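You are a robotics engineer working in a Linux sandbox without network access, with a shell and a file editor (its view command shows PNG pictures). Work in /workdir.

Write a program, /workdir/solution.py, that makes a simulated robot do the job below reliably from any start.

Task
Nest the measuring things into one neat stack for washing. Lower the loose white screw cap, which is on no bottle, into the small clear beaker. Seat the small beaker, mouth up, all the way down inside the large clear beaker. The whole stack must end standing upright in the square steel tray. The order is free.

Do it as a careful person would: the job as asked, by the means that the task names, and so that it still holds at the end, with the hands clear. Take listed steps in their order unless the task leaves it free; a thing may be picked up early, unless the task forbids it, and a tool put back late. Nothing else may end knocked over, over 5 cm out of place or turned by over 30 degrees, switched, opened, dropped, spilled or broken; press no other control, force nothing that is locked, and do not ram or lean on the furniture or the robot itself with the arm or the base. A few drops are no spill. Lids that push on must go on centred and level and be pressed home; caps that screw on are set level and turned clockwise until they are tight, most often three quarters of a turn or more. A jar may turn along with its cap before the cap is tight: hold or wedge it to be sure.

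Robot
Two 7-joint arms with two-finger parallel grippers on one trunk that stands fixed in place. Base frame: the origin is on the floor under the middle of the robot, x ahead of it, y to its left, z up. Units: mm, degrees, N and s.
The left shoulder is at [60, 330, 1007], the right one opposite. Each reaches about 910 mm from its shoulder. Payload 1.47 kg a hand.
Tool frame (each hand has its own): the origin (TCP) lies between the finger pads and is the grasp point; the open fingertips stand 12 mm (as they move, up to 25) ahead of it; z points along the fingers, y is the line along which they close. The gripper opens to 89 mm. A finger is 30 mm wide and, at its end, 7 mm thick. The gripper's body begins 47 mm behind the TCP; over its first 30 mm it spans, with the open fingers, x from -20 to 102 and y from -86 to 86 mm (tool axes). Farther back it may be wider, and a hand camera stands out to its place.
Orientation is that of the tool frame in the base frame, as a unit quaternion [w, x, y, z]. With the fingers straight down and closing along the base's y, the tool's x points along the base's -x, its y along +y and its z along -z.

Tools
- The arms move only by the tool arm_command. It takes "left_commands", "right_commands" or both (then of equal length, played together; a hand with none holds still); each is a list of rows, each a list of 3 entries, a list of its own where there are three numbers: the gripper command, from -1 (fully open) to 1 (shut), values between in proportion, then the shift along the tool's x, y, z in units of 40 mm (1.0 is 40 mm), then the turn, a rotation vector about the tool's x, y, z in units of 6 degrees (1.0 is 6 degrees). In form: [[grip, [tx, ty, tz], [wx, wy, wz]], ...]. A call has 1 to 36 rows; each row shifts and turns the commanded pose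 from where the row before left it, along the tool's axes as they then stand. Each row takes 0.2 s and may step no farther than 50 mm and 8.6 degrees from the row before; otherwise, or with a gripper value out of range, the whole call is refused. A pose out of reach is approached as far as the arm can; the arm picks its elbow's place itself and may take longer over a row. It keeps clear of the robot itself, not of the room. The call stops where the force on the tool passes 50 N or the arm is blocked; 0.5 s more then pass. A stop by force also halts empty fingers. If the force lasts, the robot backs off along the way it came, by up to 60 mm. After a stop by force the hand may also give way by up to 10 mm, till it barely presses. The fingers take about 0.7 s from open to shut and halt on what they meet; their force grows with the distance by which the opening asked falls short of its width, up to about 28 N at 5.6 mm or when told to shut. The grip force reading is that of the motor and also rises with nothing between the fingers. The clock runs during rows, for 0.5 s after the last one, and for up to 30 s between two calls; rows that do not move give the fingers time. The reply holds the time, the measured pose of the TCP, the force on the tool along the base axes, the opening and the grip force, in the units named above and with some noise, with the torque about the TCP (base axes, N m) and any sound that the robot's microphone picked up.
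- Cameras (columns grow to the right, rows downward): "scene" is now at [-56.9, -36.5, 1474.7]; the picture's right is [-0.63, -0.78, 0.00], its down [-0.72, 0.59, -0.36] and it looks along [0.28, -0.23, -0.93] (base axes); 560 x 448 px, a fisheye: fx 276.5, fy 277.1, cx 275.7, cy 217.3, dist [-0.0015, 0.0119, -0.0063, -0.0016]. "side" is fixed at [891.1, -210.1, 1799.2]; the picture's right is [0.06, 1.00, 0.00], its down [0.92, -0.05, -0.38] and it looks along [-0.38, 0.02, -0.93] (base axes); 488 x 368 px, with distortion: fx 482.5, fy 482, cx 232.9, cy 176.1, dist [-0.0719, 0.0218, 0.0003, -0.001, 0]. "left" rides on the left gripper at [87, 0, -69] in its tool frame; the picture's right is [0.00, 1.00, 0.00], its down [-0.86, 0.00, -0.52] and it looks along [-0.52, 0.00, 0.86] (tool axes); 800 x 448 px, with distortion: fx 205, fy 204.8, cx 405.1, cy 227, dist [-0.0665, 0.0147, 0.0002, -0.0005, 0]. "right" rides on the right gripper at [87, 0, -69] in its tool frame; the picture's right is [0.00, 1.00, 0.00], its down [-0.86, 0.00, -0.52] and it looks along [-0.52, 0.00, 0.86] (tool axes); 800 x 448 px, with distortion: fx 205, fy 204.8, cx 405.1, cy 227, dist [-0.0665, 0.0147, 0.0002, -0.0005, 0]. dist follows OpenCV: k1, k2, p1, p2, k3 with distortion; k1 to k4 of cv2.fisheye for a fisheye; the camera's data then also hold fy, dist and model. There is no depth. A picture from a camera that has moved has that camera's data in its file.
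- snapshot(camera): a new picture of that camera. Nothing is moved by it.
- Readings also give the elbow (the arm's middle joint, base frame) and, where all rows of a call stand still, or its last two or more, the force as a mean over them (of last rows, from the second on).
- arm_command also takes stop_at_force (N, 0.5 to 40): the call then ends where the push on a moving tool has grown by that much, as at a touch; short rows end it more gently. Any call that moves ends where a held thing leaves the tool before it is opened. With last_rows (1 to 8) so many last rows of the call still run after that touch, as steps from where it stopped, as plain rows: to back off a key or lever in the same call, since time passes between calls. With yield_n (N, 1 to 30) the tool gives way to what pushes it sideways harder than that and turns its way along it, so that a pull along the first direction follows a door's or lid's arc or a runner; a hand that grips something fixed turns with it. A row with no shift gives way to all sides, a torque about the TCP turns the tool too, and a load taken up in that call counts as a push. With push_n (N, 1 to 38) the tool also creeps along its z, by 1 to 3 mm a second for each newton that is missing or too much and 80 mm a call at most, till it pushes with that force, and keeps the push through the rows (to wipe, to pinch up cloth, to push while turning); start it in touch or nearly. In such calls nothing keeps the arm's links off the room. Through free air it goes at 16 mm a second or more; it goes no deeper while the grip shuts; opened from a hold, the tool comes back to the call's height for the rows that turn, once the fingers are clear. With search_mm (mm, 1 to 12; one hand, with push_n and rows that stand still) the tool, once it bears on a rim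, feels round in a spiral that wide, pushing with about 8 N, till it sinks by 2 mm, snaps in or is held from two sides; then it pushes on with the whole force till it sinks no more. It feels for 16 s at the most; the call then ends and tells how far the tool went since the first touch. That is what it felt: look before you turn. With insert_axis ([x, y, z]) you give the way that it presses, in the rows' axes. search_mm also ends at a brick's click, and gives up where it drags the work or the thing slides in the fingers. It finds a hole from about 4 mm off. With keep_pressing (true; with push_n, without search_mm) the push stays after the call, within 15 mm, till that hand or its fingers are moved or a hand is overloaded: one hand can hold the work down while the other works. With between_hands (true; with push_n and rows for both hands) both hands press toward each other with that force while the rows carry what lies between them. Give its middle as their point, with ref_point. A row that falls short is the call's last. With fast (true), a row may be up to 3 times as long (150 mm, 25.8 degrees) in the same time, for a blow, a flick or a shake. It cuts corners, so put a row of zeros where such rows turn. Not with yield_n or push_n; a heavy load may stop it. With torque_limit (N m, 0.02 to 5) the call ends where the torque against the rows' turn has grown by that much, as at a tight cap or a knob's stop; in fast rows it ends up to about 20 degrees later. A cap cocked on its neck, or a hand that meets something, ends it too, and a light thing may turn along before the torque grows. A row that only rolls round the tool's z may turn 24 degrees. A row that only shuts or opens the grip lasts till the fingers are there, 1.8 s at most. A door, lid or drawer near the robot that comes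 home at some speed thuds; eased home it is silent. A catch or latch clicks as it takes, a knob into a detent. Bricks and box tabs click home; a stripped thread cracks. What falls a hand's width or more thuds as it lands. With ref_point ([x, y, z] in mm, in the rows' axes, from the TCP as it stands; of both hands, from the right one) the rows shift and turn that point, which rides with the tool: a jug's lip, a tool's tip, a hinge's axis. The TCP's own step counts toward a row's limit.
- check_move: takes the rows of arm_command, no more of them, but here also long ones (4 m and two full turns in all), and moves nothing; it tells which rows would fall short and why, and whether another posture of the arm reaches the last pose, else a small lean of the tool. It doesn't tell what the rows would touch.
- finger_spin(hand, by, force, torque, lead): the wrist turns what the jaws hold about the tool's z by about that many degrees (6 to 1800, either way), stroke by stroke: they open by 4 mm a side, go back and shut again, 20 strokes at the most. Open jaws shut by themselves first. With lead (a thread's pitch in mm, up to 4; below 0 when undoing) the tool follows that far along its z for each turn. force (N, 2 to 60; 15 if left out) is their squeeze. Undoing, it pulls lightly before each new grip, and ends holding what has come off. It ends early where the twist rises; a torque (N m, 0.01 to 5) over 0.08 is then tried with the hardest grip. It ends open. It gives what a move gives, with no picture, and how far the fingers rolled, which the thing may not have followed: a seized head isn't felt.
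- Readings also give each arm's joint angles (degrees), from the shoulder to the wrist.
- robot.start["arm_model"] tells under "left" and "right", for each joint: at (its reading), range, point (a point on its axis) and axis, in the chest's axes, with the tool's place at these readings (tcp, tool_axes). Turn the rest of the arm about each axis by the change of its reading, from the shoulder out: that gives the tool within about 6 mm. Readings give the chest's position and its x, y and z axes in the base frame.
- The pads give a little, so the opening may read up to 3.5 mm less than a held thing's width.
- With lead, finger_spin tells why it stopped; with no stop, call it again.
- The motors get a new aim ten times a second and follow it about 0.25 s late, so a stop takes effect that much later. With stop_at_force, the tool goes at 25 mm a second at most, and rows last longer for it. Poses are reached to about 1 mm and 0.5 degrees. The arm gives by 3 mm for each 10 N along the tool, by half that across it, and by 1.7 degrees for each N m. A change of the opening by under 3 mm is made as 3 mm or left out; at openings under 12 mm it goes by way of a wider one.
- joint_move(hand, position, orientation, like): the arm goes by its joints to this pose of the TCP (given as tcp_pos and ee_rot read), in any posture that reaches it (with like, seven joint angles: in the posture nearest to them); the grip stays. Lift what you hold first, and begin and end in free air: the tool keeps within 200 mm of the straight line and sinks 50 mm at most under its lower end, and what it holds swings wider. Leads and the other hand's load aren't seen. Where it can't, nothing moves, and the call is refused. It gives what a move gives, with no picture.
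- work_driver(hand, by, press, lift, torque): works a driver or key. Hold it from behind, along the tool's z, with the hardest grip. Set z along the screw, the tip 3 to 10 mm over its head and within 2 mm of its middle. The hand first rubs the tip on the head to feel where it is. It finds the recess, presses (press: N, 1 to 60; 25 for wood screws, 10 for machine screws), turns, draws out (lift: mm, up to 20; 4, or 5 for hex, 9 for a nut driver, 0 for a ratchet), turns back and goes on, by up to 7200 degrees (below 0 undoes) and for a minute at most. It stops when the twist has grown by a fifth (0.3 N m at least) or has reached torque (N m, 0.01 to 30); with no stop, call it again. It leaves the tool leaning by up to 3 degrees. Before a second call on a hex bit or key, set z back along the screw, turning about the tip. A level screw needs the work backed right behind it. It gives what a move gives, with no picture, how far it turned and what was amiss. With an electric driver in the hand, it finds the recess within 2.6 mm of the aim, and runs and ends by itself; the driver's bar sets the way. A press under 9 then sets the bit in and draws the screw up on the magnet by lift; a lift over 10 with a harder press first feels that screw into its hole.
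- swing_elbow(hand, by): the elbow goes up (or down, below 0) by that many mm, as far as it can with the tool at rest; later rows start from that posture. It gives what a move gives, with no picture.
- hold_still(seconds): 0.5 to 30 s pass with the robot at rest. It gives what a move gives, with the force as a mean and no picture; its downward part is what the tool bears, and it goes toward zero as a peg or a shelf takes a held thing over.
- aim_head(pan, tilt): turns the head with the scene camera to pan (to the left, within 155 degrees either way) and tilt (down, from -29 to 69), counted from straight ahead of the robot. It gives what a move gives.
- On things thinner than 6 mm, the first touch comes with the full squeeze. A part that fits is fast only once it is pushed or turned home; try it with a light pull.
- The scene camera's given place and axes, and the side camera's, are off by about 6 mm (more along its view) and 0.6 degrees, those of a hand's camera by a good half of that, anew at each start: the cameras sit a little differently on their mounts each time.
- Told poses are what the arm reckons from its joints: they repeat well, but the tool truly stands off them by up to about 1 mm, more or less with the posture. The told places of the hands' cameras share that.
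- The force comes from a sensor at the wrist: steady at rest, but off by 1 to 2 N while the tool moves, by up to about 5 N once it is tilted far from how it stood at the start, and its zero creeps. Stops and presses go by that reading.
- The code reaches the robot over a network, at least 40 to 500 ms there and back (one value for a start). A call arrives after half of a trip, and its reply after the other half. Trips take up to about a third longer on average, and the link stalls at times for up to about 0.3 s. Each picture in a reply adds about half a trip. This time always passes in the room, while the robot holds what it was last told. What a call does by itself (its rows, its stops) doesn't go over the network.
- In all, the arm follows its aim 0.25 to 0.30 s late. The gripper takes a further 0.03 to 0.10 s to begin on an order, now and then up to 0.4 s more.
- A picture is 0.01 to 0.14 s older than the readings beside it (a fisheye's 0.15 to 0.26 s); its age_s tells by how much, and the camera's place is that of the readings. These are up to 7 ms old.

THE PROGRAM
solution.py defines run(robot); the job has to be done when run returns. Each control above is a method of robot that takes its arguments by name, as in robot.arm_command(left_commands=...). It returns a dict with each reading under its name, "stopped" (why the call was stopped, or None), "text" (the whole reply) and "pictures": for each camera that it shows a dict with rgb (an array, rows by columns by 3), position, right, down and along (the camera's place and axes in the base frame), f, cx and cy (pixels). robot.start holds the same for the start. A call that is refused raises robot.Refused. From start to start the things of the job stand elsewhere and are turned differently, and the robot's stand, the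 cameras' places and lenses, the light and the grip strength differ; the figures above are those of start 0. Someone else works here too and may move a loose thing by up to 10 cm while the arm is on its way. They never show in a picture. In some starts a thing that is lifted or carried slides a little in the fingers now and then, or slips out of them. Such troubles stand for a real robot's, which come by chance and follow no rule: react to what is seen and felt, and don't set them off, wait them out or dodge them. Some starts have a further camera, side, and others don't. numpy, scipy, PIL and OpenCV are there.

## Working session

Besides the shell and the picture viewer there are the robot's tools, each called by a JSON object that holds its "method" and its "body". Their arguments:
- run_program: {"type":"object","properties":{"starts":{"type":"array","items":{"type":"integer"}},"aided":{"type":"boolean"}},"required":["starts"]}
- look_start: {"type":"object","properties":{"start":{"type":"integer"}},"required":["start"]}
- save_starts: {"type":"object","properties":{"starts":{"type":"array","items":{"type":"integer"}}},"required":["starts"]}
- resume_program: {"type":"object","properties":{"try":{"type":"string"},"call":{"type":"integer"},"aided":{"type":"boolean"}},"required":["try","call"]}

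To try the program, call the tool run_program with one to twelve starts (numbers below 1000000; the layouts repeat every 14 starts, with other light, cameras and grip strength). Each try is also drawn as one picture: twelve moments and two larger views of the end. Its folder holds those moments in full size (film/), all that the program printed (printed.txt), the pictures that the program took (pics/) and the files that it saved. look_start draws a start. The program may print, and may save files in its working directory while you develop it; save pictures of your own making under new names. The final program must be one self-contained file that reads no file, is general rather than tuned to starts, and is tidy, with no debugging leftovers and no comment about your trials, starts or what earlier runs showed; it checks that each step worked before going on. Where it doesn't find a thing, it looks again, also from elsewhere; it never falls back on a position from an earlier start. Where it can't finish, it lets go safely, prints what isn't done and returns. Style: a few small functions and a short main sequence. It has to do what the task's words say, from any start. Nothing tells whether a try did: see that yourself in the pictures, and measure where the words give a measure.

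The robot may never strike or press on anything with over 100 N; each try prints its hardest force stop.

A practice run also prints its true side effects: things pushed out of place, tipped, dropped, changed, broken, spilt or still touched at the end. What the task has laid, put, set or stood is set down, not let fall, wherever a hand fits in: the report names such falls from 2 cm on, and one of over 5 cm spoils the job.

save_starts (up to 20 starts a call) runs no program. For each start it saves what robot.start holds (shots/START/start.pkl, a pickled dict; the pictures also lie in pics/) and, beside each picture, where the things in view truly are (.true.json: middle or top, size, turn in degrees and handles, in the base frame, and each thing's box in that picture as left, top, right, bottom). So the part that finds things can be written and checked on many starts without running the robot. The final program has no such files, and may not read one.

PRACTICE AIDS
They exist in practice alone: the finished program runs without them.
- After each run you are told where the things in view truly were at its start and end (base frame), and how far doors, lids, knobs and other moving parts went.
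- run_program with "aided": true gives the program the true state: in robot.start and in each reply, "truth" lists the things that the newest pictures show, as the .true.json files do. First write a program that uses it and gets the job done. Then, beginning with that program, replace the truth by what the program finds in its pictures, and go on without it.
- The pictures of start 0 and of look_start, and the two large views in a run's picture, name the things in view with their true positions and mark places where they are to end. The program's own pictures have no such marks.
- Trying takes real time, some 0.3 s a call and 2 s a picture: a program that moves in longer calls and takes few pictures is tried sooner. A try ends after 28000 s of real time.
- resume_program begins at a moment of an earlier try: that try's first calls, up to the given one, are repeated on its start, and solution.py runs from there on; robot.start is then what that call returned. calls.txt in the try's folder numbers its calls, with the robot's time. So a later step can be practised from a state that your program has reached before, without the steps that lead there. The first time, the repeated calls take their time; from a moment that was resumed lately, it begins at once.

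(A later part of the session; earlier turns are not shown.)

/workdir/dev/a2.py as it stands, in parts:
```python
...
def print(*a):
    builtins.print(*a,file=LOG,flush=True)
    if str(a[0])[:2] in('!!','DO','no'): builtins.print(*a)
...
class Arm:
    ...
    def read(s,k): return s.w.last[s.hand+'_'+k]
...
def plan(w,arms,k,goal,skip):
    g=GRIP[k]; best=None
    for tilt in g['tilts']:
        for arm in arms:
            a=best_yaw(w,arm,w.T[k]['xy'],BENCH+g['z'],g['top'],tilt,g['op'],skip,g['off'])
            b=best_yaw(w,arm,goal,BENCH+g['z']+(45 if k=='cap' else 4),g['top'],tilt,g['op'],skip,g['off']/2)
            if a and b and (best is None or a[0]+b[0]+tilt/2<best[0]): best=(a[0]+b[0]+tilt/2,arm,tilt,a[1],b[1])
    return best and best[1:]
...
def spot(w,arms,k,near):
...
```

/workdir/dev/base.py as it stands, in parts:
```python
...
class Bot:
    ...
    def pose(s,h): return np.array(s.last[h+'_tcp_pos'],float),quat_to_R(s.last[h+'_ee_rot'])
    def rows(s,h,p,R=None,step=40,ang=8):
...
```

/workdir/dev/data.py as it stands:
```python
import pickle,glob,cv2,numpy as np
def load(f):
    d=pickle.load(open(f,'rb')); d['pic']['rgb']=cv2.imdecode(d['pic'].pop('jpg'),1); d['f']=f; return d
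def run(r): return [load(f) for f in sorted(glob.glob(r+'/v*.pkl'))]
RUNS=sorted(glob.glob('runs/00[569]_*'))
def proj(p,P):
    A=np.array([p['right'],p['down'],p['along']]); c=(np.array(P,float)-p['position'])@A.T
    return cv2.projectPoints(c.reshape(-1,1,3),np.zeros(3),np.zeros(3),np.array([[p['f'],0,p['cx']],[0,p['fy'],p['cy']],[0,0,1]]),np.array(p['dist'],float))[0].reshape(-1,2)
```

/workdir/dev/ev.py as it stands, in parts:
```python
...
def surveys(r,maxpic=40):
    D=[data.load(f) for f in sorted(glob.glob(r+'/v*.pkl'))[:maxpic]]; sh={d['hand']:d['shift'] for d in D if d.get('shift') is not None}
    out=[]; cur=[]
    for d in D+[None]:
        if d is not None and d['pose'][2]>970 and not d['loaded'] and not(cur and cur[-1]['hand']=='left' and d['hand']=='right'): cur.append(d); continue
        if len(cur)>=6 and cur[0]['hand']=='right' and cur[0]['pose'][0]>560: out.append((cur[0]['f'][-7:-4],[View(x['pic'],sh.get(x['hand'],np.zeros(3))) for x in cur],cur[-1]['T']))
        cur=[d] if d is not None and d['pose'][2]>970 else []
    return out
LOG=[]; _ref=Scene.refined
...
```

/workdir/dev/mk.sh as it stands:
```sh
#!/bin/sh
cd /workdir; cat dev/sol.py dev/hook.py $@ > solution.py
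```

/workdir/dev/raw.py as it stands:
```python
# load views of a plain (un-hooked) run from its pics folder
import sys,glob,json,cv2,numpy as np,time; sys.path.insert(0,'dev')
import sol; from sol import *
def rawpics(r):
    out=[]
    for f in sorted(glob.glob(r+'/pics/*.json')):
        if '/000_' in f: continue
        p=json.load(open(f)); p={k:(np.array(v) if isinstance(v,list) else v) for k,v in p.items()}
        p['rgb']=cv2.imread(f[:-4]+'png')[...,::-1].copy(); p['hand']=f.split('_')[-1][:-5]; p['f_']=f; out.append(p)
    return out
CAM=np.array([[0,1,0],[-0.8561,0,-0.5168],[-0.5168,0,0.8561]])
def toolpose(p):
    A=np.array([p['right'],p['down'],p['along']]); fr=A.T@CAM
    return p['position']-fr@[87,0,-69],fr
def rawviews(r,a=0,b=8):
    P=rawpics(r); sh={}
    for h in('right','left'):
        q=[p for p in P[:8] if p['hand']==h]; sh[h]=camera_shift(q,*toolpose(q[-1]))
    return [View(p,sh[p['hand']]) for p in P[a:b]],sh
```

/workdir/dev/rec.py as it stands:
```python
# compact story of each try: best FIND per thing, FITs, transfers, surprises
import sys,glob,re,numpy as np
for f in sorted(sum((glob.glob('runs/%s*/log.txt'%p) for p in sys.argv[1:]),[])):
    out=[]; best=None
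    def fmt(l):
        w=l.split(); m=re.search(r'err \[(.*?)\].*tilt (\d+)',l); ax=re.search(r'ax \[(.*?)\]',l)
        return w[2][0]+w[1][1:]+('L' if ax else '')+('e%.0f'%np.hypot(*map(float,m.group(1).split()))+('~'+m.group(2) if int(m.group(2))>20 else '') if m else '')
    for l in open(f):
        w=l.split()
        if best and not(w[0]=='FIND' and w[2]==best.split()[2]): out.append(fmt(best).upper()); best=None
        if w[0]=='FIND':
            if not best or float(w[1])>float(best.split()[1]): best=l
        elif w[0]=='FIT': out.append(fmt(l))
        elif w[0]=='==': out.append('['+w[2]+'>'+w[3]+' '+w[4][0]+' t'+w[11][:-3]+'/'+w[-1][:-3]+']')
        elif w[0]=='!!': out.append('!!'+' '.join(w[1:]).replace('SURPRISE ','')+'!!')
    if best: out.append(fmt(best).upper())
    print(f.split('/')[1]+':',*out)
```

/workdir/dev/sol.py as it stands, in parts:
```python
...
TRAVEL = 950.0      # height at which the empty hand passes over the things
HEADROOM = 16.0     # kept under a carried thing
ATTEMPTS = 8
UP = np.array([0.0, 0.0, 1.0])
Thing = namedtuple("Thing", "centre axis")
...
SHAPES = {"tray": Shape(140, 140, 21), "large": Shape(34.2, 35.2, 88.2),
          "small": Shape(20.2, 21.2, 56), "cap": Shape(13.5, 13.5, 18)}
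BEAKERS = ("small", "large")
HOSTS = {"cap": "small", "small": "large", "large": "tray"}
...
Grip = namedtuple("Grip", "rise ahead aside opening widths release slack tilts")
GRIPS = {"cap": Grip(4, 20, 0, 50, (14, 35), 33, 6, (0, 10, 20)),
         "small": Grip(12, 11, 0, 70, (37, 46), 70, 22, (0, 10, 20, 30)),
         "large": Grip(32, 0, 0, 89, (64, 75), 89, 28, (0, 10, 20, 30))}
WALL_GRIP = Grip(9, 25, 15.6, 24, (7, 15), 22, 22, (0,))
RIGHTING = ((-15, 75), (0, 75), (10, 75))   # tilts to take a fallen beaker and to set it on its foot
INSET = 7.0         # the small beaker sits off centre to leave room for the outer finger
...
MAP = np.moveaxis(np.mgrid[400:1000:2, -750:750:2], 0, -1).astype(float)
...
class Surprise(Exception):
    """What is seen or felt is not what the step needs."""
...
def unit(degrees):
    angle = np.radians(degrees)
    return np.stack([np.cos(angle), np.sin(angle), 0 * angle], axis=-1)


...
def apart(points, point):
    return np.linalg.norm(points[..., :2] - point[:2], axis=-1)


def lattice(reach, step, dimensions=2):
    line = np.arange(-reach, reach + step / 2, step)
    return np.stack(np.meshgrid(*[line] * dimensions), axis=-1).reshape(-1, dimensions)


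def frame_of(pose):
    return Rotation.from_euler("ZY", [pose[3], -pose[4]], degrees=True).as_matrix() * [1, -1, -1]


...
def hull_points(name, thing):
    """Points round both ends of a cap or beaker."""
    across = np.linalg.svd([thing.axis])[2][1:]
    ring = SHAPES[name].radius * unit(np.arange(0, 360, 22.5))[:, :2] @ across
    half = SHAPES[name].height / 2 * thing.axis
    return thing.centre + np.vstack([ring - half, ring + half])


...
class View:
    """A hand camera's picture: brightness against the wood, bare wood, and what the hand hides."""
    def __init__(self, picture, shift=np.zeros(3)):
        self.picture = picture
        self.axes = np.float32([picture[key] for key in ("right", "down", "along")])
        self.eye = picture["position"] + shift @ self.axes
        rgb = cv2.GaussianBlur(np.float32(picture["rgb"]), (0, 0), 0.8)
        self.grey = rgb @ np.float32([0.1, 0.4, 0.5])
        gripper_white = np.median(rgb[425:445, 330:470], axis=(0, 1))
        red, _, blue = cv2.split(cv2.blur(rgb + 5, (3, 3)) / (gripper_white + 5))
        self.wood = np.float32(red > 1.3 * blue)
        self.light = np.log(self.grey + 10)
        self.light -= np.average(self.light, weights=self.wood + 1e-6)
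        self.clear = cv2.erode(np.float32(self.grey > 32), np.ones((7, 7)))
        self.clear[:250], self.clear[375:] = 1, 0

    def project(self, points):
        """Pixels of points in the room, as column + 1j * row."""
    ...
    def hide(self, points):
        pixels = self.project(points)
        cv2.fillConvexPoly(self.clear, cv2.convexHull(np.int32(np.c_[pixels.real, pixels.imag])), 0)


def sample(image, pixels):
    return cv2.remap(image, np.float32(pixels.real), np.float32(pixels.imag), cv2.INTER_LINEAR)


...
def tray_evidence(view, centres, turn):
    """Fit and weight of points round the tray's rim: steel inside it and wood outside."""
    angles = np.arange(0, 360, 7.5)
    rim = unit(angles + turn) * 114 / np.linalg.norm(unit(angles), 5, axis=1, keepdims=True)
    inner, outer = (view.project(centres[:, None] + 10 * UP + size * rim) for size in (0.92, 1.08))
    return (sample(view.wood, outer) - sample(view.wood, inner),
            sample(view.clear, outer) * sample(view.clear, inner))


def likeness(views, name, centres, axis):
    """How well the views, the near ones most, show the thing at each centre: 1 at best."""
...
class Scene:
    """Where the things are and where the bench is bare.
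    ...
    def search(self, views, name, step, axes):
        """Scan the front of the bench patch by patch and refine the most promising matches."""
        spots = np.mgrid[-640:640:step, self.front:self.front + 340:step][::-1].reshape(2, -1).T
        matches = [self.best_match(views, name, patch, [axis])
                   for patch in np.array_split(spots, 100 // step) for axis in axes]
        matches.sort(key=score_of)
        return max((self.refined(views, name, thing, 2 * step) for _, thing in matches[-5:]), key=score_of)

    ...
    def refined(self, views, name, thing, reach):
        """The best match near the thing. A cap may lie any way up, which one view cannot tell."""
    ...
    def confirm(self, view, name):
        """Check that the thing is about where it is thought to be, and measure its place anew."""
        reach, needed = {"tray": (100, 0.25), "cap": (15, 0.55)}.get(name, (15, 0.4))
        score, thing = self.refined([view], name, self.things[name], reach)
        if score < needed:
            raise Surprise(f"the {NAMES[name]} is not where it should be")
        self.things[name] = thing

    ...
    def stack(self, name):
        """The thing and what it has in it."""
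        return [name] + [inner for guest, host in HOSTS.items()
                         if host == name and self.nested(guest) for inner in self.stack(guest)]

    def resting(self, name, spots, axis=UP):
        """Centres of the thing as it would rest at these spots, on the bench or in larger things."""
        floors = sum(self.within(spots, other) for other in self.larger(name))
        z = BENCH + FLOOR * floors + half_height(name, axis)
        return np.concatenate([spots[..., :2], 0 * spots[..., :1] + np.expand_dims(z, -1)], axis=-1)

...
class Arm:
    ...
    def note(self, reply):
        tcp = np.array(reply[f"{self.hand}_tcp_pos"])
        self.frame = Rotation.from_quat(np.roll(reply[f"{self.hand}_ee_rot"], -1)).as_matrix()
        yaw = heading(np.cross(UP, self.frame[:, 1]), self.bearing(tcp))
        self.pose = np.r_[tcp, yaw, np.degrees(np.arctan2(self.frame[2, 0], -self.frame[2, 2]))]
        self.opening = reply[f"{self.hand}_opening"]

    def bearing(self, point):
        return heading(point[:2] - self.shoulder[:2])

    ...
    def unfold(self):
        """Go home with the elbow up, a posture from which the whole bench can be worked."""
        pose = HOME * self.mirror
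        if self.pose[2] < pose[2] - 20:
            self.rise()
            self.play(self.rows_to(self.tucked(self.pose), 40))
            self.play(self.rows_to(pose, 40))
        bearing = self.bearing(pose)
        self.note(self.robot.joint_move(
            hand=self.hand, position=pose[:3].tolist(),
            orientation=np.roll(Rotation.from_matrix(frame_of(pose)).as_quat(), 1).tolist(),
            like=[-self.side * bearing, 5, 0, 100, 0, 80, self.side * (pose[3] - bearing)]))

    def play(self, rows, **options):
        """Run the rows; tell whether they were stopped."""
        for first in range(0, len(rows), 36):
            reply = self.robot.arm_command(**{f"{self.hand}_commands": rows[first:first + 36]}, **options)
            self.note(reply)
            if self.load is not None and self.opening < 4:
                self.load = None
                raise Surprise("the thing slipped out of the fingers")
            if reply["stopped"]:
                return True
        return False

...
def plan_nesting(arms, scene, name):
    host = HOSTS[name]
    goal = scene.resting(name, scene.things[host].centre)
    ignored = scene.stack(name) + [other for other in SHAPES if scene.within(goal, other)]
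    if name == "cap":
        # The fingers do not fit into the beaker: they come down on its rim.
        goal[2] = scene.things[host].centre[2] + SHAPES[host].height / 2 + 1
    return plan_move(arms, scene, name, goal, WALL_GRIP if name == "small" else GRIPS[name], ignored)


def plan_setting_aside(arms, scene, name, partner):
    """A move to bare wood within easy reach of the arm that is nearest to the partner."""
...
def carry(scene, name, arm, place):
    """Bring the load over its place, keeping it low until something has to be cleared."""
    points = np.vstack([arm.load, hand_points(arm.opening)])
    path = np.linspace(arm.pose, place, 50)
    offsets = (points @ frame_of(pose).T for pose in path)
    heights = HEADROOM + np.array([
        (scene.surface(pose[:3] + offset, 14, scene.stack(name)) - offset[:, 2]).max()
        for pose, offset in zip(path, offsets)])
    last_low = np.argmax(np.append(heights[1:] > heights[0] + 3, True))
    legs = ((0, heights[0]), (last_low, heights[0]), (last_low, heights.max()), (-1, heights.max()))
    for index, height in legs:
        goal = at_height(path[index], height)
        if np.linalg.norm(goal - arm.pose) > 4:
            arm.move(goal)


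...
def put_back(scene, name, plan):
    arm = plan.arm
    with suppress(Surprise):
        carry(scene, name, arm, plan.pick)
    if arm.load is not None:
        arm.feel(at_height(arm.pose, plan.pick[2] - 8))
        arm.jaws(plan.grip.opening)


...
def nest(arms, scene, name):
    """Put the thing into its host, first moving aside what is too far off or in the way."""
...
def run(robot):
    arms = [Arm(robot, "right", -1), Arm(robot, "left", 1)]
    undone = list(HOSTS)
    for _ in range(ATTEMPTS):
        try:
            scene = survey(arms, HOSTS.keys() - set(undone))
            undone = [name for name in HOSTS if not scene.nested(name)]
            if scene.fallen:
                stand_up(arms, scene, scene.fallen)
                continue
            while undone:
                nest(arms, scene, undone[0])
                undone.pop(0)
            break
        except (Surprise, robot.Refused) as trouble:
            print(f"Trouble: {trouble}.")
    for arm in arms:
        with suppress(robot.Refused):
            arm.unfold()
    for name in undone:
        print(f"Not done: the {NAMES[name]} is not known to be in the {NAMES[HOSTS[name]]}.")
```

```bash
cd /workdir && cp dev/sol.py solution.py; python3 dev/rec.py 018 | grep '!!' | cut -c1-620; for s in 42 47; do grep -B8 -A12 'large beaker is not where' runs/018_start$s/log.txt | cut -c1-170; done
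```

```text
018_start42: T.81E4 L.61E1 S.81E2 C.92E3 [cap>small r t0/0] c.90e2 s.82e1 s.85e1 c.77e1 [large>None l t20/20] l.13e64 !!the large beaker is not where it should be!! T.80E3 L.70E1 S.85E1 C.84E2 [small>large r t0/0] s.85e0 l.82e0 l.79e2 s.86e1 [large>tray r t10/10] l.86e1 t.61e12 t.71e4 l.89e2
018_start47: T.68E5 L.69E3 S.81E1 C.86E5 [cap>small l t0/0] c.92e0 s.79e1 s.85e3 c.76e3 [small>large l t0/0] s.84e1 l.79e1 l.77e1 s.92e1 [large>tray l t20/20] l.88e1 t.42e98 t.61e2 l.12e83~89 !!the large beaker is not where it should be!! T.68E3 L.79LE3~89 [large>None r t0/75] l.49Le1~89 l.86e2 T.69E3 L.78E2 S.65E1 C.69E5 [large>tray r t0/0] l.90e1 t.68e3 t.63e2 l.01e3
018_start48: T.70E3 L.64E2 S.82E3 C.88E4 [cap>small l t0/0] c.88e2 !!the thing slipped out of the fingers!! T.70E4 L.63E2 S.79E3 C.88E3 [cap>small l t0/0] c.87e2 s.86e1 s.85e2 c.74e2 [large>None l t20/20] l.88e1 l.70e3 [small>large l t0/0] s.85e1 l.82e2 l.73e1 s.88e2 [large>tray r t0/0] l.83e1 t.47e12 t.65e6 l.02e2
018_start49: T.68E6 L.66E3 S.79E1 C.90E4 [cap>small l t0/0] c.88e3 !!the thing slipped out of the fingers!! T.68E6 L.67E3 S.78E1 C.91E3 [cap>small l t0/0] c.88e3 s.81e1 s.83e2 c.76e3 [large>None l t10/10] l.92e2 l.75e2 [small>large r t0/0] s.83e1 l.76e1 l.74e2 s.92e1 [large>tray r t0/0] l.79e1 t.55e5 t.63e5 l.92e0
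018_start50: T.79E1 L.79E2 S.78E3 C.87E6 [cap>small l t0/0] c.20e40 !!the cap is not where it should be!! T.78E1 L.79E2 S.76E2 C.89E5 [cap>small l t0/0] c.88e2 s.76e0 s.86e1 c.79e1 [small>large l t0/0] s.85e0 l.79e1 l.77e1 s.90e2 [large>tray r t20/20] l.88e1 t.61e12 t.68e5 l.87e0
== TRANSFER large None left cost 20.4 [738.0, -1.0, 856.0, -26.0, 20.0] [640.0, 130.0, 856.0, -19.0, 20.0]
    right [449.1, -430.1, 1060.6, 120.0, 0.2] w 33.1 F [0.2, 0.2, 0.3] q [-59, -19, 38, 117, 12, 80, -145] t 113.8 
    left [636.6, 51.0, 948.1, -25.9, 19.6] w 88.7 F [0.5, 0.0, 0.5] q [24, 20, 2, 100, -1, 40, 0] t 118.0 
    left [737.4, -0.3, 948.7, -26.0, 19.9] w 88.7 F [0.6, -0.4, 0.2] q [25, 46, 2, 60, -2, 54, 1] t 119.6 
    left [738.0, -1.7, 950.1, -25.9, 20.1] w 88.7 F [0.5, -0.2, 0.4] q [25, 46, 2, 59, -2, 54, 1] t 121.5 
    left [738.4, -0.2, 908.3, -25.9, 20.1] w 88.7 F [0.5, 0.0, 0.4] q [25, 47, 2, 64, -2, 48, 1] t 122.8 
  pic 12 {'cap': ([623.0, 27.0], 793.0, 0), 'small': ([622.0, 25.0], 808.0, 0), 'large': ([711.0, -76.0], 824.0, 0), 'tray': ([673.0, -447.0], 791.0, 0)}
  FIT 0.13 large [729.1 -14.1 824.1] ax up err [18.1 61.9] dz 0 tilt 0
!! SURPRISE the large beaker is not where it should be
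    right [450.2, -429.9, 1059.8, 120.0, -0.2] w 33.1 F [0.2, 0.0, 0.4] q [-13, -15, -1, 117, 0, 78, -134] t 125.3 
    right [450.1, -429.9, 1059.8, 120.0, -0.1] w 88.7 F [0.1, 0.1, 0.4] q [-14, -15, -1, 117, 0, 78, -134] t 126.8 
    left [738.1, -0.7, 950.0, -26.0, 20.1] w 88.7 F [0.6, 0.1, 0.4] q [25, 46, 2, 59, -2, 54, 1] t 128.4 
    left [635.1, 49.0, 949.5, -25.9, 20.1] w 88.7 F [0.5, -0.1, 0.3] q [24, 20, 2, 101, -1, 39, 1] t 130.6 
    left [450.3, 430.6, 1060.5, -120.3, 0.2] w 88.7 F [0.4, -0.1, 0.0] q [-2, -15, -10, 117, -2, 78, -132] t 134.2 
    left [450.1, 429.4, 1059.5, -120.1, 0.2] w 88.7 F [0.2, 0.0, 0.0] q [-12, -15, -2, 117, 0, 78, -134] t 136.3 
    left [450.1, 429.4, 1059.5, -120.1, 0.2] w 88.7 F [0.2, -0.1, 0.0] q [-12, -15, -2, 117, 0, 78, -134] t 137.4 
    right [590.3, -470.2, 999.9, 145.1, 0.1] w 88.7 F [-0.1, -0.3, 0.5] q [-13, 14, -2, 94, 1, 72, -160] t 139.2 
  pic 13 {'cap': ([623.0, 27.0], 793.0, 0), 'small': ([622.0, 25.0], 808.0, 0), 'large': ([708.0, -86.0], 824.0, 0), 'tray': ([673.0, -447.0], 791.0, 0)}
    right [600.0, -259.9, 989.5, 164.7, -0.0] w 88.7 F [0.1, -0.1, 0.4] q [0, 14, 9, 96, -3, 70, -156] t 141.9 
  pic 14 {'cap': ([623.0, 27.0], 793.0, 0), 'small': ([622.0, 25.0], 808.0, 0), 'large': ([708.0, -86.0], 824.0, 0), 'tray': ([673.0, -447.0], 791.0, 0)}
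    right [589.5, -60.4, 990.8, 180.1, 0.2] w 88.7 F [0.3, -0.1, 0.4] q [14, 25, 18, 81, -8, 75, -149] t 144.5 
    left [571.2, -52.1, 893.7, -40.0, 20.0] w 71.0 F [0.0, -0.3, -1.0] q [37, 24, -1, 105, 3, 31, -5] t 156.2 
    left [573.0, -53.1, 877.5, -39.9, 19.9] w 71.0 F [0.0, -0.3, 0.0] q [37, 26, -1, 105, 3, 29, -5] t 158.4 stopped in row 7 (left hand): the force on the tool changed b
    left [573.0, -53.0, 877.5, -39.9, 19.9] w 88.8 F [0.1, -0.1, -0.2] q [37, 26, -1, 105, 3, 29, -5] t 159.6 
    left [572.4, -52.3, 949.0, -39.9, 19.9] w 88.8 F [0.3, -0.2, -0.2] q [37, 20, -1, 101, 2, 39, -5] t 161.3 
    left [556.5, -41.6, 951.0, -187.0, -0.1] w 88.8 F [0.2, -0.1, 0.3] q [19, 33, 25, 78, -14, 72, -142] t 166.2 
  pic 17 {'cap': ([589.0, -107.0], 804.0, 91), 'small': ([596.0, -120.0], 808.0, 88), 'large': ([601.0, -130.0], 819.0, 89), 'tray': ([620.0, -138.0], 791.0, 0)}
  FIT 0.61 tray [ 622.2 -138.8  790.5] ax up err [ 2.2 -0.8] dz -0 tilt 0
  FIT 0.12 large [582.7 -49.5 824.1] ax up err [-18.3  80.5] dz 5 tilt 89
!! SURPRISE the large beaker is not where it should be
    right [449.8, -430.2, 1059.9, 120.2, 0.3] w 88.8 F [0.6, 0.1, 0.4] q [-10, -15, -4, 117, -1, 78, -134] t 168.0 
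    right [449.8, -430.3, 1060.1, 120.2, 0.3] w 88.8 F [0.5, 0.1, 0.3] q [-10, -15, -4, 117, -1, 78, -134] t 169.1 
    left [556.5, -41.6, 950.3, -186.8, -0.0] w 88.8 F [0.3, 0.1, 0.0] q [19, 33, 25, 78, -14, 73, -142] t 170.1 
    left [449.2, 429.7, 1061.1, -119.9, 0.1] w 88.8 F [0.1, 0.2, -0.2] q [-14, -15, -1, 117, 0, 78, -134] t 174.3 
    left [450.1, 430.1, 1060.0, -119.9, 0.1] w 88.8 F [0.1, 0.3, -0.2] q [-14, -15, -1, 117, 0, 78, -134] t 176.2 
    left [450.1, 430.0, 1060.0, -119.9, 0.1] w 88.8 F [0.2, 0.1, -0.1] q [-14, -15, -1, 117, 0, 78, -134] t 177.2 
    right [590.1, -470.4, 1001.5, 144.7, -0.3] w 88.8 F [0.3, -0.2, 0.2] q [-10, 14, -5, 94, 1, 72, -160] t 179.7 
  pic 18 {'cap': ([589.0, -107.0], 804.0, 91), 'small': ([596.0, -120.0], 808.0, 88), 'large': ([601.0, -130.0], 819.0, 89), 'tray': ([620.0, -138.0], 791.0, 0)}
    right [599.4, -260.9, 988.8, 165.1, 0.0] w 88.8 F [0.4, 0.0, 0.4] q [2, 14, 6, 97, -1, 70, -157] t 183.1 
  pic 19 {'cap': ([589.0, -107.0], 804.0, 91), 'small': ([596.0, -120.0], 808.0, 88), 'large': ([601.0, -130.0], 819.0, 89), 'tray': ([620.0, -138.0], 791.0, 0)}
    right [590.2, -59.9, 989.8, 180.1, 0.2] w 88.8 F [0.6, -0.3, 0.0] q [16, 25, 15, 81, -7, 75, -149] t 185.6 
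  pic 20 {'cap': ([589.0, -107.0], 804.0, 91), 'small': ([596.0, -120.0], 808.0, 88), 'large': ([601.0, -130.0], 819.0, 89), 'tray': ([620.0, -138.0], 791.0, 0)}
```

```bash
cd /workdir; cat > /tmp/a.py <<'EOF'
import sys; sys.path.insert(0,'dev')
from raw import *
import data
ims=[]
for f in ('runs/018_start47/v016.pkl','runs/018_start48/v025.pkl'):
    d=data.load(f); v=View(d['pic'],d['shift']); T=d['T']; print(d['loaded'],d['pose'])
    ctr=np.r_[T['large']['xy'],T['large']['z']]; v.hide(hull_points('large',Thing(ctr,UP)))
    im=d['pic']['rgb'][...,::-1].copy(); w=cv2.cvtColor(np.uint8(v.wood*v.clear*200+55*v.clear),cv2.COLOR_GRAY2BGR)
    a=np.arange(0,360,7.5); rim=unit(a+T['tray']['yaw'])*114/np.linalg.norm(unit(a),5,axis=1,keepdims=True)
    for s in(.92,1.08):
        for p in v.project(np.r_[T['tray']['xy'],800]+s*rim):
            for i in(im,w): cv2.circle(i,(int(np.clip(p.real,-9,999)),int(np.clip(p.imag,-9,999))),2,(0,0,255),-1)
    ims.append(np.hstack([im,w]))
cv2.imwrite('/tmp/m.png',np.vstack(ims))
EOF
python3 /tmp/a.py
```

```text
True [ 626.1        -139.4         894.2         -39.33938764   20.26431134]
False [ 6.04200000e+02  2.06000000e+01  9.49800000e+02 -1.79656226e+02
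 -3.43771927e-04]
```

View /tmp/m.png

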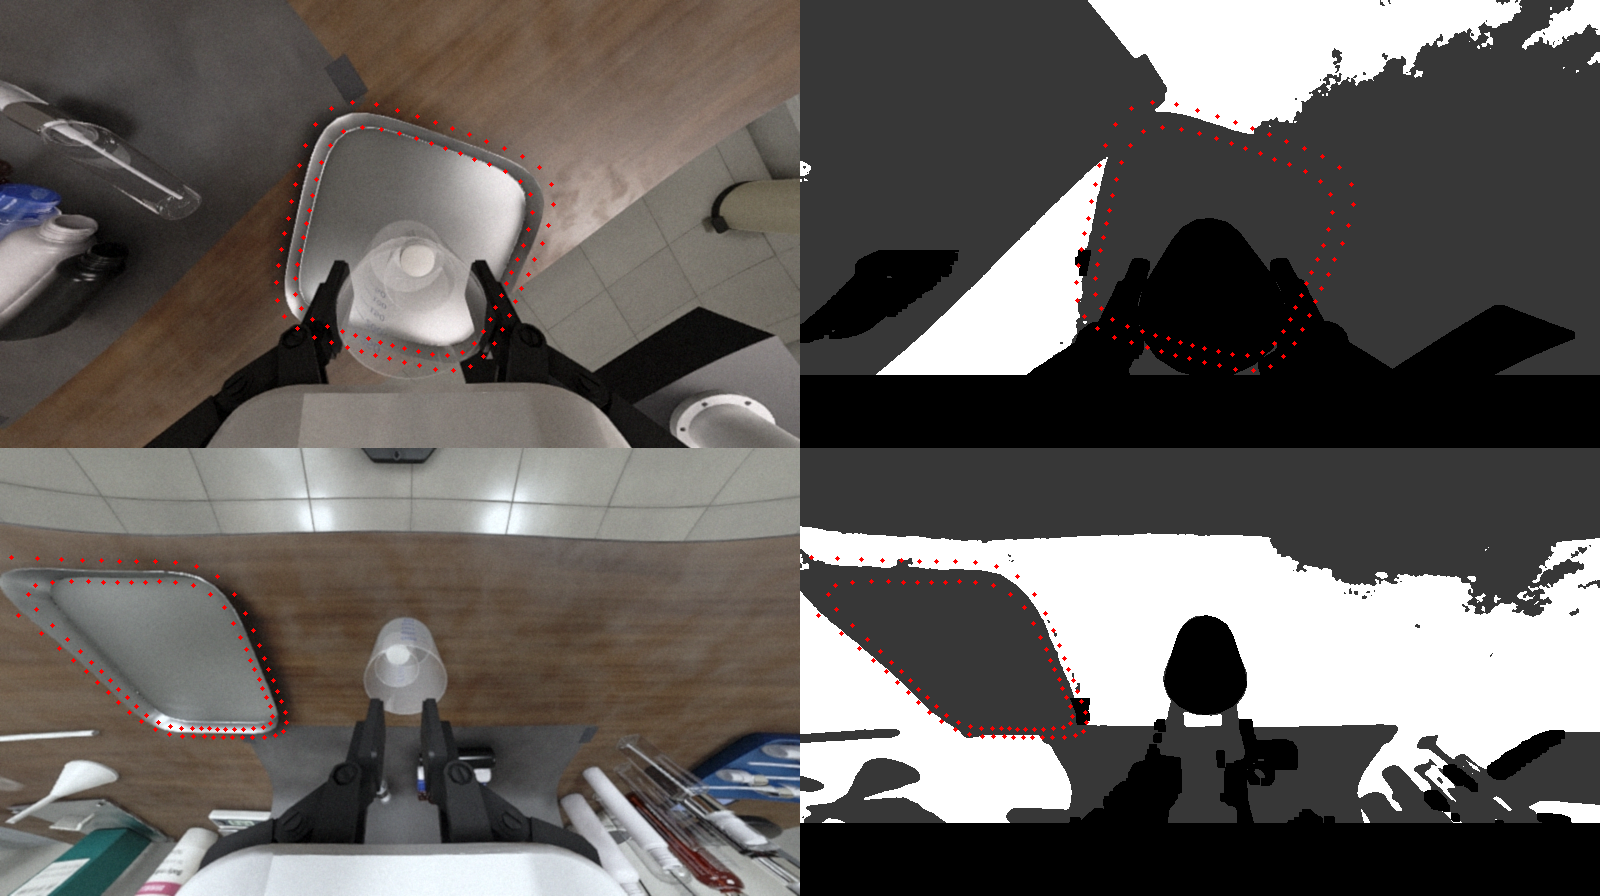

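```bash
cd /workdir && python3 - <<'EOF'
s=open('dev/sol.py').read()
def rep(a,b):
    global s
    assert s.count(a)==1,(s.count(a),a); s=s.replace(a,b)
rep('''        self.wood = np.float32(red > 1.3 * blue)
''','''        self.redness = np.log(red / blue)
        self.wood = np.float32(self.redness > 0.26)
''')
rep('''    """Fit and weight of points round the tray's rim: steel inside it and wood outside."""''','''    """Fit and weight of points round the tray's rim: steel is greyer and brighter than the bench."""''')
rep('''    return (sample(view.wood, outer) - sample(view.wood, inner),
            sample(view.clear, outer) * sample(view.clear, inner))
''','''    greyer = sample(view.redness, outer) - sample(view.redness, inner)
    brighter = sample(view.light, inner) - sample(view.light, outer)
    return np.tanh(greyer / KA + brighter / KB), sample(view.clear, outer) * sample(view.clear, inner)
''')
open('dev/sol.py','w').write(s)
EOF
cat > /tmp/a.py <<'EOF'
import sys; sys.path.insert(0,'dev')
from ev import *
PAR=[(.1,.5),(.15,1.),(.2,1.),(.1,2.)]
def job(r):
    res=[]
    for f in sorted(glob.glob(r+'/v*.pkl'))[:39]:
        d=data.load(f); T=d['T']
        if 'tray' not in T or d.get('shift') is None or d['pose'][2]>960 or apart(d['pose'],T['tray']['xy'])>130: continue
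        v=View(d['pic'],d['shift'])
        if d['loaded']: v.hide(hull_points('large',Thing(d['pose'][:3]-32*UP,UP)))
        C=np.c_[T['tray']['xy']+lattice(112,4),np.full(57**2,790.5)]; e=apart(C,T['tray']['xy']); row=[]
        for sol.KA,sol.KB in PAR:
            s=likeness([v],'tray',C,UP); row+=[s[e<15].max(),s[e>45].max(),e[s.argmax()]]
        res.append((d['loaded'],f,row))
    return res
with Pool(2) as p: R=sum(p.map(job,sorted(glob.glob('runs/01[0-46-8]_*'))),[])
np.set_printoptions(precision=2,suppress=True,linewidth=150); print(PAR)
for k in (True,False):
    a=np.array([r[2] for r in R if r[0]==k]); print(k,len(a),'\n   min',a.min(0),'\n   med',np.median(a,0),'\n   max',a.max(0))
EOF
OMP_NUM_THREADS=1 OPENBLAS_NUM_THREADS=1 timeout 570 python3 /tmp/a.py
```

```text
[(0.1, 0.5), (0.15, 1.0), (0.2, 1.0), (0.1, 2.0)]
True 33 
   min [0.75 0.38 4.   0.69 0.32 5.66 0.66 0.31 5.66 0.72 0.33 4.  ] 
   med [0.84 0.51 8.94 0.79 0.45 8.94 0.76 0.42 8.94 0.82 0.46 8.94] 
   max [ 0.88  0.71 16.97  0.86  0.65 16.    0.83  0.6  16.    0.86  0.71 16.  ]
False 33 
   min [0.63 0.35 0.   0.63 0.32 0.   0.61 0.3  0.   0.65 0.32 0.  ] 
   med [0.83 0.4  5.66 0.8  0.36 5.66 0.78 0.34 5.66 0.82 0.37 5.66] 
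   max [0.87 0.51 8.94 0.86 0.44 8.94 0.85 0.41 8.94 0.87 0.47 8.94]
```

```bash
cd /workdir && python3 - <<'EOF'
s=open('dev/sol.py').read()
def rep(a,b):
    global s
    assert s.count(a)==1,(s.count(a),a); s=s.replace(a,b)
rep('greyer / KA + brighter / KB','greyer / 0.15 + brighter')
rep('''        reach, needed = {"tray": (100, 0.25), "cap": (15, 0.55)}.get(name, (15, 0.4))
        score, thing = self.refined([view], name, self.things[name], reach)
        if score < needed:
''','''        score, thing = self.refined([view], name, self.things[name], 15)
        if score < (0.4 if name in BEAKERS else 0.55):
''')
open('dev/sol.py','w').write(s)
EOF
cat > /tmp/a.py <<'EOF'
import sys; sys.path.insert(0,'dev')
from ev import *
def job(r):
    out=[]
    for n,V,T in surveys(r)[:1]+surveys(r)[-1:]:
        S=Scene.__new__(Scene); S.things={}; S.front=T['tray']['xy'][0]-130; LOG.clear(); sc,th=S.search(V,'tray',10,[UP])
        out.append('%.2f/%.2f e%.0f'%(sc,max([s for k,s,t in LOG if apart(t.centre,th.centre)>60],default=0),apart(th.centre,T['tray']['xy'])))
    return r[-2:]+': '+' '.join(out)
with Pool(2) as p: print(*p.map(job,sorted(glob.glob('runs/01[46-8]_*'))),sep=' | ')
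EOF
OMP_NUM_THREADS=1 OPENBLAS_NUM_THREADS=1 timeout 570 python3 /tmp/a.py
```

```text
28: 0.86/0.32 e4 0.87/0.33 e4 | 29: 0.91/0.47 e1 0.92/0.42 e2 | 31: 0.88/0.40 e5 0.88/0.40 e5 | 32: 0.83/0.27 e8 0.83/0.27 e7 | 33: 0.83/0.30 e8 0.83/0.32 e8 | 34: 0.91/0.37 e4 0.91/0.36 e5 | 35: 0.89/0.31 e8 0.89/0.30 e8 | 36: 0.91/0.24 e1 0.91/0.25 e1 | 37: 0.81/0.36 e5 0.82/0.30 e4 | 38: 0.86/0.26 e5 0.86/0.28 e5 | 39: 0.83/0.29 e6 0.83/0.29 e7 | 40: 0.90/0.39 e4 0.90/0.38 e3 | 41: 0.80/0.38 e5 0.81/0.32 e4 | 42: 0.87/0.29 e5 0.86/0.26 e6 | 43: 0.91/0.39 e2 0.91/0.39 e2 | 44: 0.84/0.39 e3 0.84/0.39 e3 | 45: 0.87/0.41 e3 0.87/0.41 e3 | 46: 0.81/0.27 e3 0.81/0.27 e3 | 47: 0.84/0.32 e6 0.83/0.33 e5 | 48: 0.89/0.35 e5 0.89/0.34 e4 | 49: 0.86/0.29 e6 0.86/0.30 e6 | 50: 0.90/0.41 e1 0.90/0.43 e1 | 51: 0.87/0.35 e9 0.87/0.35 e9 | 52: 0.85/0.27 e4 0.85/0.27 e4 | 53: 0.82/0.28 e4 0.82/0.28 e4
```

```bash
cd /workdir && cat > dev/mc.py <<'EOF'
# offline planner test on random layouts
import sys,pickle,glob,time,collections; sys.path.insert(0,'dev')
import sol; from sol import *
from multiprocessing import Pool
class Rob: start={h+k:v for h in('left','right') for k,v in(('_tcp_pos',[400,0,1100]),('_ee_rot',[0,0,1,0]),('_opening',89))}
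def layout(rng,tight):
    front=rng.choice([450,500,550]); y0=rng.choice([50,100,150])
    while True:
        P={'tray':np.r_[front+rng.uniform(110,200),rng.uniform(-480,-100) if rng.random()<.8 else rng.uniform(-450,450)]}
        for k in('large','small','cap'): P[k]=np.r_[front+rng.uniform(40,250),rng.uniform(-150,520) if rng.random()<.8 else rng.uniform(-560,560)]
        if tight:
            a,b=rng.choice(['large','small','cap'],2,replace=False); P[a]=P[b]+(SHAPES[a].radius+SHAPES[b].radius+rng.uniform(8,40))*unit(rng.uniform(0,360))[:2]
        if all(apart(P[a],P[b])>SHAPES[a].radius+SHAPES[b].radius+(8 if tight else 35) for a in P for b in P if a<b) and all(35<p[0]-front<260 for p in P.values()): break
    s=Scene.__new__(Scene); s.things={}; s.fallen=None; s.front=front
    depth=MAP[...,0]-front; wood=(depth>0)&((depth<265)|((abs(MAP[...,1]-y0)>300)&((MAP[...,1]<0)|(depth<285))))
    for k in SHAPES: s.things[k]=Thing(s.resting(k,P[k]),UP); wood&=apart(MAP,P[k])>min(SHAPES[k].radius,125)
    s.room=2*cv2.distanceTransform(np.uint8(wood),cv2.DIST_L2,5); s.clutter=~wood&(depth>10)
    for k in SHAPES: s.clutter&=apart(MAP,P[k])>SHAPES[k].radius+20
    return s,P
def one(a):
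    seed,tight=a; rng=np.random.default_rng(seed); s,P=layout(rng,tight); arms=[Arm(Rob,'right',-1),Arm(Rob,'left',1)]; log=[]
    def transfer(arms,scene,name,plan,host=None):
        g=plan.grip; fr=frame_of(plan.place); spot=plan.place[:3]-g.aside*fr[:,1]+g.ahead*fr[:,2]; st=scene.stack(name)
        for k in st: scene.things[k]=Thing(scene.resting(k,spot),UP)
        log.append('%s>%s(%s%s)'%(name[0],host and host[0] or '-',plan.arm.hand[0],'' if host else ' %d,%d'%tuple(spot[:2])))
    sol.transfer=transfer; undone=list(HOSTS); tries=0
    while undone and tries<3:
        try: nest(arms,s,undone[0]); undone.pop(0)
        except Surprise: tries+=1; log.append('!')
    return seed,not undone,tries,log,s.front,{k[0]:np.round(p).astype(int).tolist() for k,p in P.items()}
if __name__=='__main__':
  for tight in (0,1):
    with Pool(2) as p: R=p.map(one,[(i,tight) for i in range(int(sys.argv[1]))])
    print('tight',tight,'ok',sum(r[1] for r in R),'of',len(R),'first go',sum(r[2]==0 for r in R),'transfers',sorted(collections.Counter(len(r[3]) for r in R if r[1]).items()))
    for r in [r for r in R if r[2]][:10]: print('  ',r[0],r[1],r[4],r[5],*r[3][:7])
EOF
OMP_NUM_THREADS=1 OPENBLAS_NUM_THREADS=1 timeout 570 python3 dev/mc.py 200; python3 - <<'EOF'
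import pickle,glob,numpy as np
for f in sorted(glob.glob('/workdir/shots/*/start.pkl'),key=lambda f:int(f.split('/')[-2])):
    d=pickle.load(open(f,'rb')); print(f.split('/')[-2],[int(x) for x in d['left_tcp_pos']],[int(x) for x in d['right_tcp_pos']],end='; ')
EOF
```

```text
tight 0 ok 197 of 200 first go 197 transfers [(3, 71), (4, 82), (5, 39), (6, 5)]
   91 False 550 {'t': [703, -401], 'l': [757, 474], 's': [671, 29], 'c': [797, 53]} s>-(l 620,90) l>-(l 620,-70) ! s>-(l 620,170) l>-(r 620,-150) ! s>-(l 620,250)
   130 False 550 {'t': [671, -326], 'l': [729, 411], 's': [613, 322], 'c': [799, 45]} s>-(l 640,250) l>-(l 620,-70) ! s>-(l 640,170) l>-(r 620,-110) ! s>-(l 640,250)
   169 False 550 {'t': [697, -391], 'l': [631, 313], 's': [784, -51], 'c': [794, 28]} s>-(r 600,30) l>-(l 620,-70) ! s>-(l 600,110) l>-(r 620,-150) ! s>-(l 600,190)
tight 1 ok 199 of 200 first go 198 transfers [(3, 65), (4, 74), (5, 58), (6, 1), (7, 1)]
   0 True 550 {'t': [684, -474], 'l': [761, 119], 's': [806, 66], 'c': [761, 424]} c>-(l 660,430) l>-(l 620,-70) ! s>-(l 640,110) c>s(l) s>l(l) l>t(r)
   197 False 550 {'t': [672, -274], 'l': [708, 199], 's': [756, 36], 'c': [801, 36]} s>-(l 640,110) l>-(l 620,-50) ! s>-(l 620,190) l>-(r 620,-50) ! s>-(l 620,270)
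0 [379, 99, 1128] [392, -245, 1115]; 1 [318, 636, 1134] [365, -139, 1182]; 2 [253, 680, 1113] [388, -48, 1083]; 3 [343, 187, 1142] [357, -159, 1170]; 4 [356, 295, 1150] [388, -49, 1124]; 5 [343, 310, 1130] [318, -34, 1155]; 6 [399, 308, 1130] [387, -62, 1173]; 7 [358, 158, 1139] [363, -144, 1098]; 8 [483, 414, 1085] [319, -28, 1147]; 9 [338, 198, 1117] [365, -139, 1115]; 10 [310, 239, 1185] [387, -59, 1111]; 11 [325, 217, 1171] [385, -66, 1119]; 12 [339, 196, 1162] [369, -130, 1119]; 13 [488, 450, 1089] [386, -66, 1177]; 14 [365, 140, 1141] [355, -161, 1181]; 15 [353, 169, 1161] [364, -142, 1111]; 16 [253, 680, 1182] [391, 1, 1140]; 17 [359, 156, 1173] [352, -172, 1155]; 18 [373, 417, 1168] [391, 21, 1126]; 19 [273, 669, 1141] [389, -45, 1095]; 
```

```bash
cd /workdir && python3 - <<'EOF'
s=open('dev/sol.py').read()
def rep(a,b):
    global s
    assert s.count(a)==1,(s.count(a),a); s=s.replace(a,b)
rep('''GRIPS = {"cap": Grip(4, 20, 0, 50, (14, 35), 33, 6, (0, 10, 20)),''','''GRIPS = {"cap": Grip(4, 20, 0, 50, (14, 35), 33, 6, (0, 10, 20, 30)),''')
rep('''RIGHTING = ''','''NESTING_GRIPS = {"cap": GRIPS["cap"]._replace(tilts=(0, 10)), "small": WALL_GRIP, "large": GRIPS["large"]}
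RIGHTING = ''')
rep('WALL_GRIP if name == "small" else GRIPS[name], ignored)','NESTING_GRIPS[name], ignored)')
rep('''HEADROOM = 16.0     # kept under a carried thing
''','''LIFT = 16.0         # of a carried thing off the bench
HEADROOM = 22.0     # kept between a carried thing and what it passes over
''')
rep('''    last_low = np.argmax(np.append(heights[1:] > heights[0] + 3, True))
    legs = ((0, heights[0]), (last_low, heights[0]), (last_low, heights.max()), (-1, heights.max()))
    for index, height in legs:
''','''    low = max(arm.pose[2] + LIFT, heights[0] - HEADROOM + LIFT)
    last_low = np.argmax(np.append(heights[1:] > low + 10, True))
    high = max(low, heights.max()) if last_low < len(path) - 1 else low
    for index, height in ((0, low), (last_low, low), (last_low, high), (-1, high)):
''')
open('dev/sol.py','w').write(s)
EOF
grep -n "def carry" -A18 dev/sol.py
```

```text
597:def carry(scene, name, arm, place):
598-    """Bring the load over its place, keeping it low until something has to be cleared."""
599-    points = np.vstack([arm.load, hand_points(arm.opening)])
600-    path = np.linspace(arm.pose, place, 50)
601-    offsets = (points @ frame_of(pose).T for pose in path)
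602-    heights = HEADROOM + np.array([
603-        (scene.surface(pose[:3] + offset, 14, scene.stack(name)) - offset[:, 2]).max()
604-        for pose, offset in zip(path, offsets)])
605-    low = max(arm.pose[2] + LIFT, heights[0] - HEADROOM + LIFT)
606-    last_low = np.argmax(np.append(heights[1:] > low + 10, True))
607-    high = max(low, heights.max()) if last_low < len(path) - 1 else low
608-    for index, height in ((0, low), (last_low, low), (last_low, high), (-1, high)):
609-        goal = at_height(path[index], height)
610-        if np.linalg.norm(goal - arm.pose) > 4:
611-            arm.move(goal)
612-
613-
614-def deliver(scene, name, plan, host):
615-    """Take the load to its place, lower it till it bears and let go; return where it is."""
```

```bash
cd /workdir && python3 - <<'EOF'
s=open('dev/sol.py').read()
def rep(a,b):
    global s
    assert s.count(a)==1,(s.count(a),a); s=s.replace(a,b)
rep('''LIFT = 16.0         # of a carried thing off the bench
HEADROOM = 22.0     # kept between a carried thing and what it passes over
''','''HEADROOM = 19.0     # kept under a carried thing
''')
rep('''    low = max(arm.pose[2] + LIFT, heights[0] - HEADROOM + LIFT)
    last_low = np.argmax(np.append(heights[1:] > low + 10, True))
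    high = max(low, heights.max()) if last_low < len(path) - 1 else low
''','''    low = heights[0] = max(heights[0], arm.pose[2] + 5)
    last_low, high = np.argmax(np.append(heights[1:] > low + 3, True)), heights.max()
''')
rep('''    def bearing(self, point):''','''    def order(self, control, **arguments):
        try:
            reply = control(**arguments)
        except self.robot.Refused as refusal:
            raise Surprise(f"a move of the {self.hand} arm was refused ({refusal})") from refusal
        self.note(reply)
        return reply

    def bearing(self, point):''')
rep('''        self.note(self.robot.joint_move(
            hand=self.hand, position=pose[:3].tolist(),
            orientation=np.roll(Rotation.from_matrix(frame_of(pose)).as_quat(), 1).tolist(),
            like=[-self.side * bearing, 5, 0, 100, 0, 80, self.side * (pose[3] - bearing)]))
''','''        self.order(self.robot.joint_move, hand=self.hand, position=pose[:3].tolist(),
                   orientation=np.roll(Rotation.from_matrix(frame_of(pose)).as_quat(), 1).tolist(),
                   like=[-self.side * bearing, 5, 0, 100, 0, 80, self.side * (pose[3] - bearing)])
''')
rep('''            reply = self.robot.arm_command(**{f"{self.hand}_commands": rows[first:first + 36]}, **options)
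            self.note(reply)
''','''            options[f"{self.hand}_commands"] = rows[first:first + 36]
            reply = self.order(self.robot.arm_command, **options)
''')
rep('''        except (Surprise, robot.Refused) as trouble:
            print(f"Trouble: {trouble}.")
''','''        except Surprise as trouble:
            print(f"Trouble: {trouble}.")
            arms.reverse()      # in case one arm stands in the other's way
''')
rep('with suppress(robot.Refused):','with suppress(Surprise):')
open('dev/sol.py','w').write(s)
EOF
cat > dev/x_tilt.py <<'EOF'

# dev experiment: set each thing aside with the steepest tilt first, nest the cap with tilt 10
_nest2=nest; _seen=set()
def nest(arms,scene,name):
    if name not in _seen:
        _seen.add(name); g=GRIPS[name]; GRIPS[name]=g._replace(tilts=(30,)); plan=plan_setting_aside(arms,scene,name,HOSTS[name]); GRIPS[name]=g
        if plan: transfer(arms,scene,name,plan)
    return _nest2(arms,scene,name)
NESTING_GRIPS['cap']=NESTING_GRIPS['cap']._replace(tilts=(10,)); NESTING_GRIPS['large']=NESTING_GRIPS['large']._replace(tilts=(30,))
EOF
sh dev/mk.sh dev/x_tilt.py; OMP_NUM_THREADS=1 OPENBLAS_NUM_THREADS=1 timeout 500 python3 dev/mc.py 200
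```

```text
tight 0 ok 200 of 200 first go 199 transfers [(3, 69), (4, 71), (5, 47), (6, 10), (7, 3)]
   52 True 550 {'t': [712, -478], 'l': [706, -114], 's': [593, 484], 'c': [778, -72]} s>-(l 600,-30) l>-(r 620,-150) ! c>-(r 660,-250) c>s(r) s>l(r) l>t(r)
tight 1 ok 200 of 200 first go 194 transfers [(3, 55), (4, 64), (5, 61), (6, 14), (7, 6)]
   0 True 550 {'t': [684, -474], 'l': [761, 119], 's': [806, 66], 'c': [761, 424]} c>-(l 660,430) l>-(l 620,-70) ! s>-(l 640,110) c>s(l) s>l(l) l>t(r)
   52 True 550 {'t': [712, -478], 'l': [720, -68], 's': [593, 484], 'c': [778, -72]} s>-(l 600,-30) l>-(r 640,-130) ! c>-(r 660,-230) c>s(r) s>l(r) l>t(r)
   134 True 550 {'t': [708, -265], 'l': [592, -120], 's': [756, -5], 'c': [782, -55]} s>-(l 600,-10) l>-(r 620,-470) ! c>-(r 660,-70) c>s(r) s>l(r) l>t(r)
   183 True 550 {'t': [741, -450], 'l': [752, 425], 's': [751, 507], 'c': [783, 477]} s>-(l 660,490) l>-(l 620,-70) ! c>-(l 660,410) c>s(l) s>l(l) l>t(r)
   184 True 500 {'t': [684, -477], 'l': [681, -41], 's': [585, 43], 'c': [724, 3]} s>-(r 560,-30) l>-(r 640,-130) ! c>-(r 540,-110) c>s(r) s>l(r) l>t(r)
   197 True 550 {'t': [672, -274], 'l': [708, 199], 's': [756, 36], 'c': [801, 36]} s>-(l 640,110) l>-(l 620,-50) ! c>-(l 640,190) c>s(l) s>l(l) l>t(r)
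```

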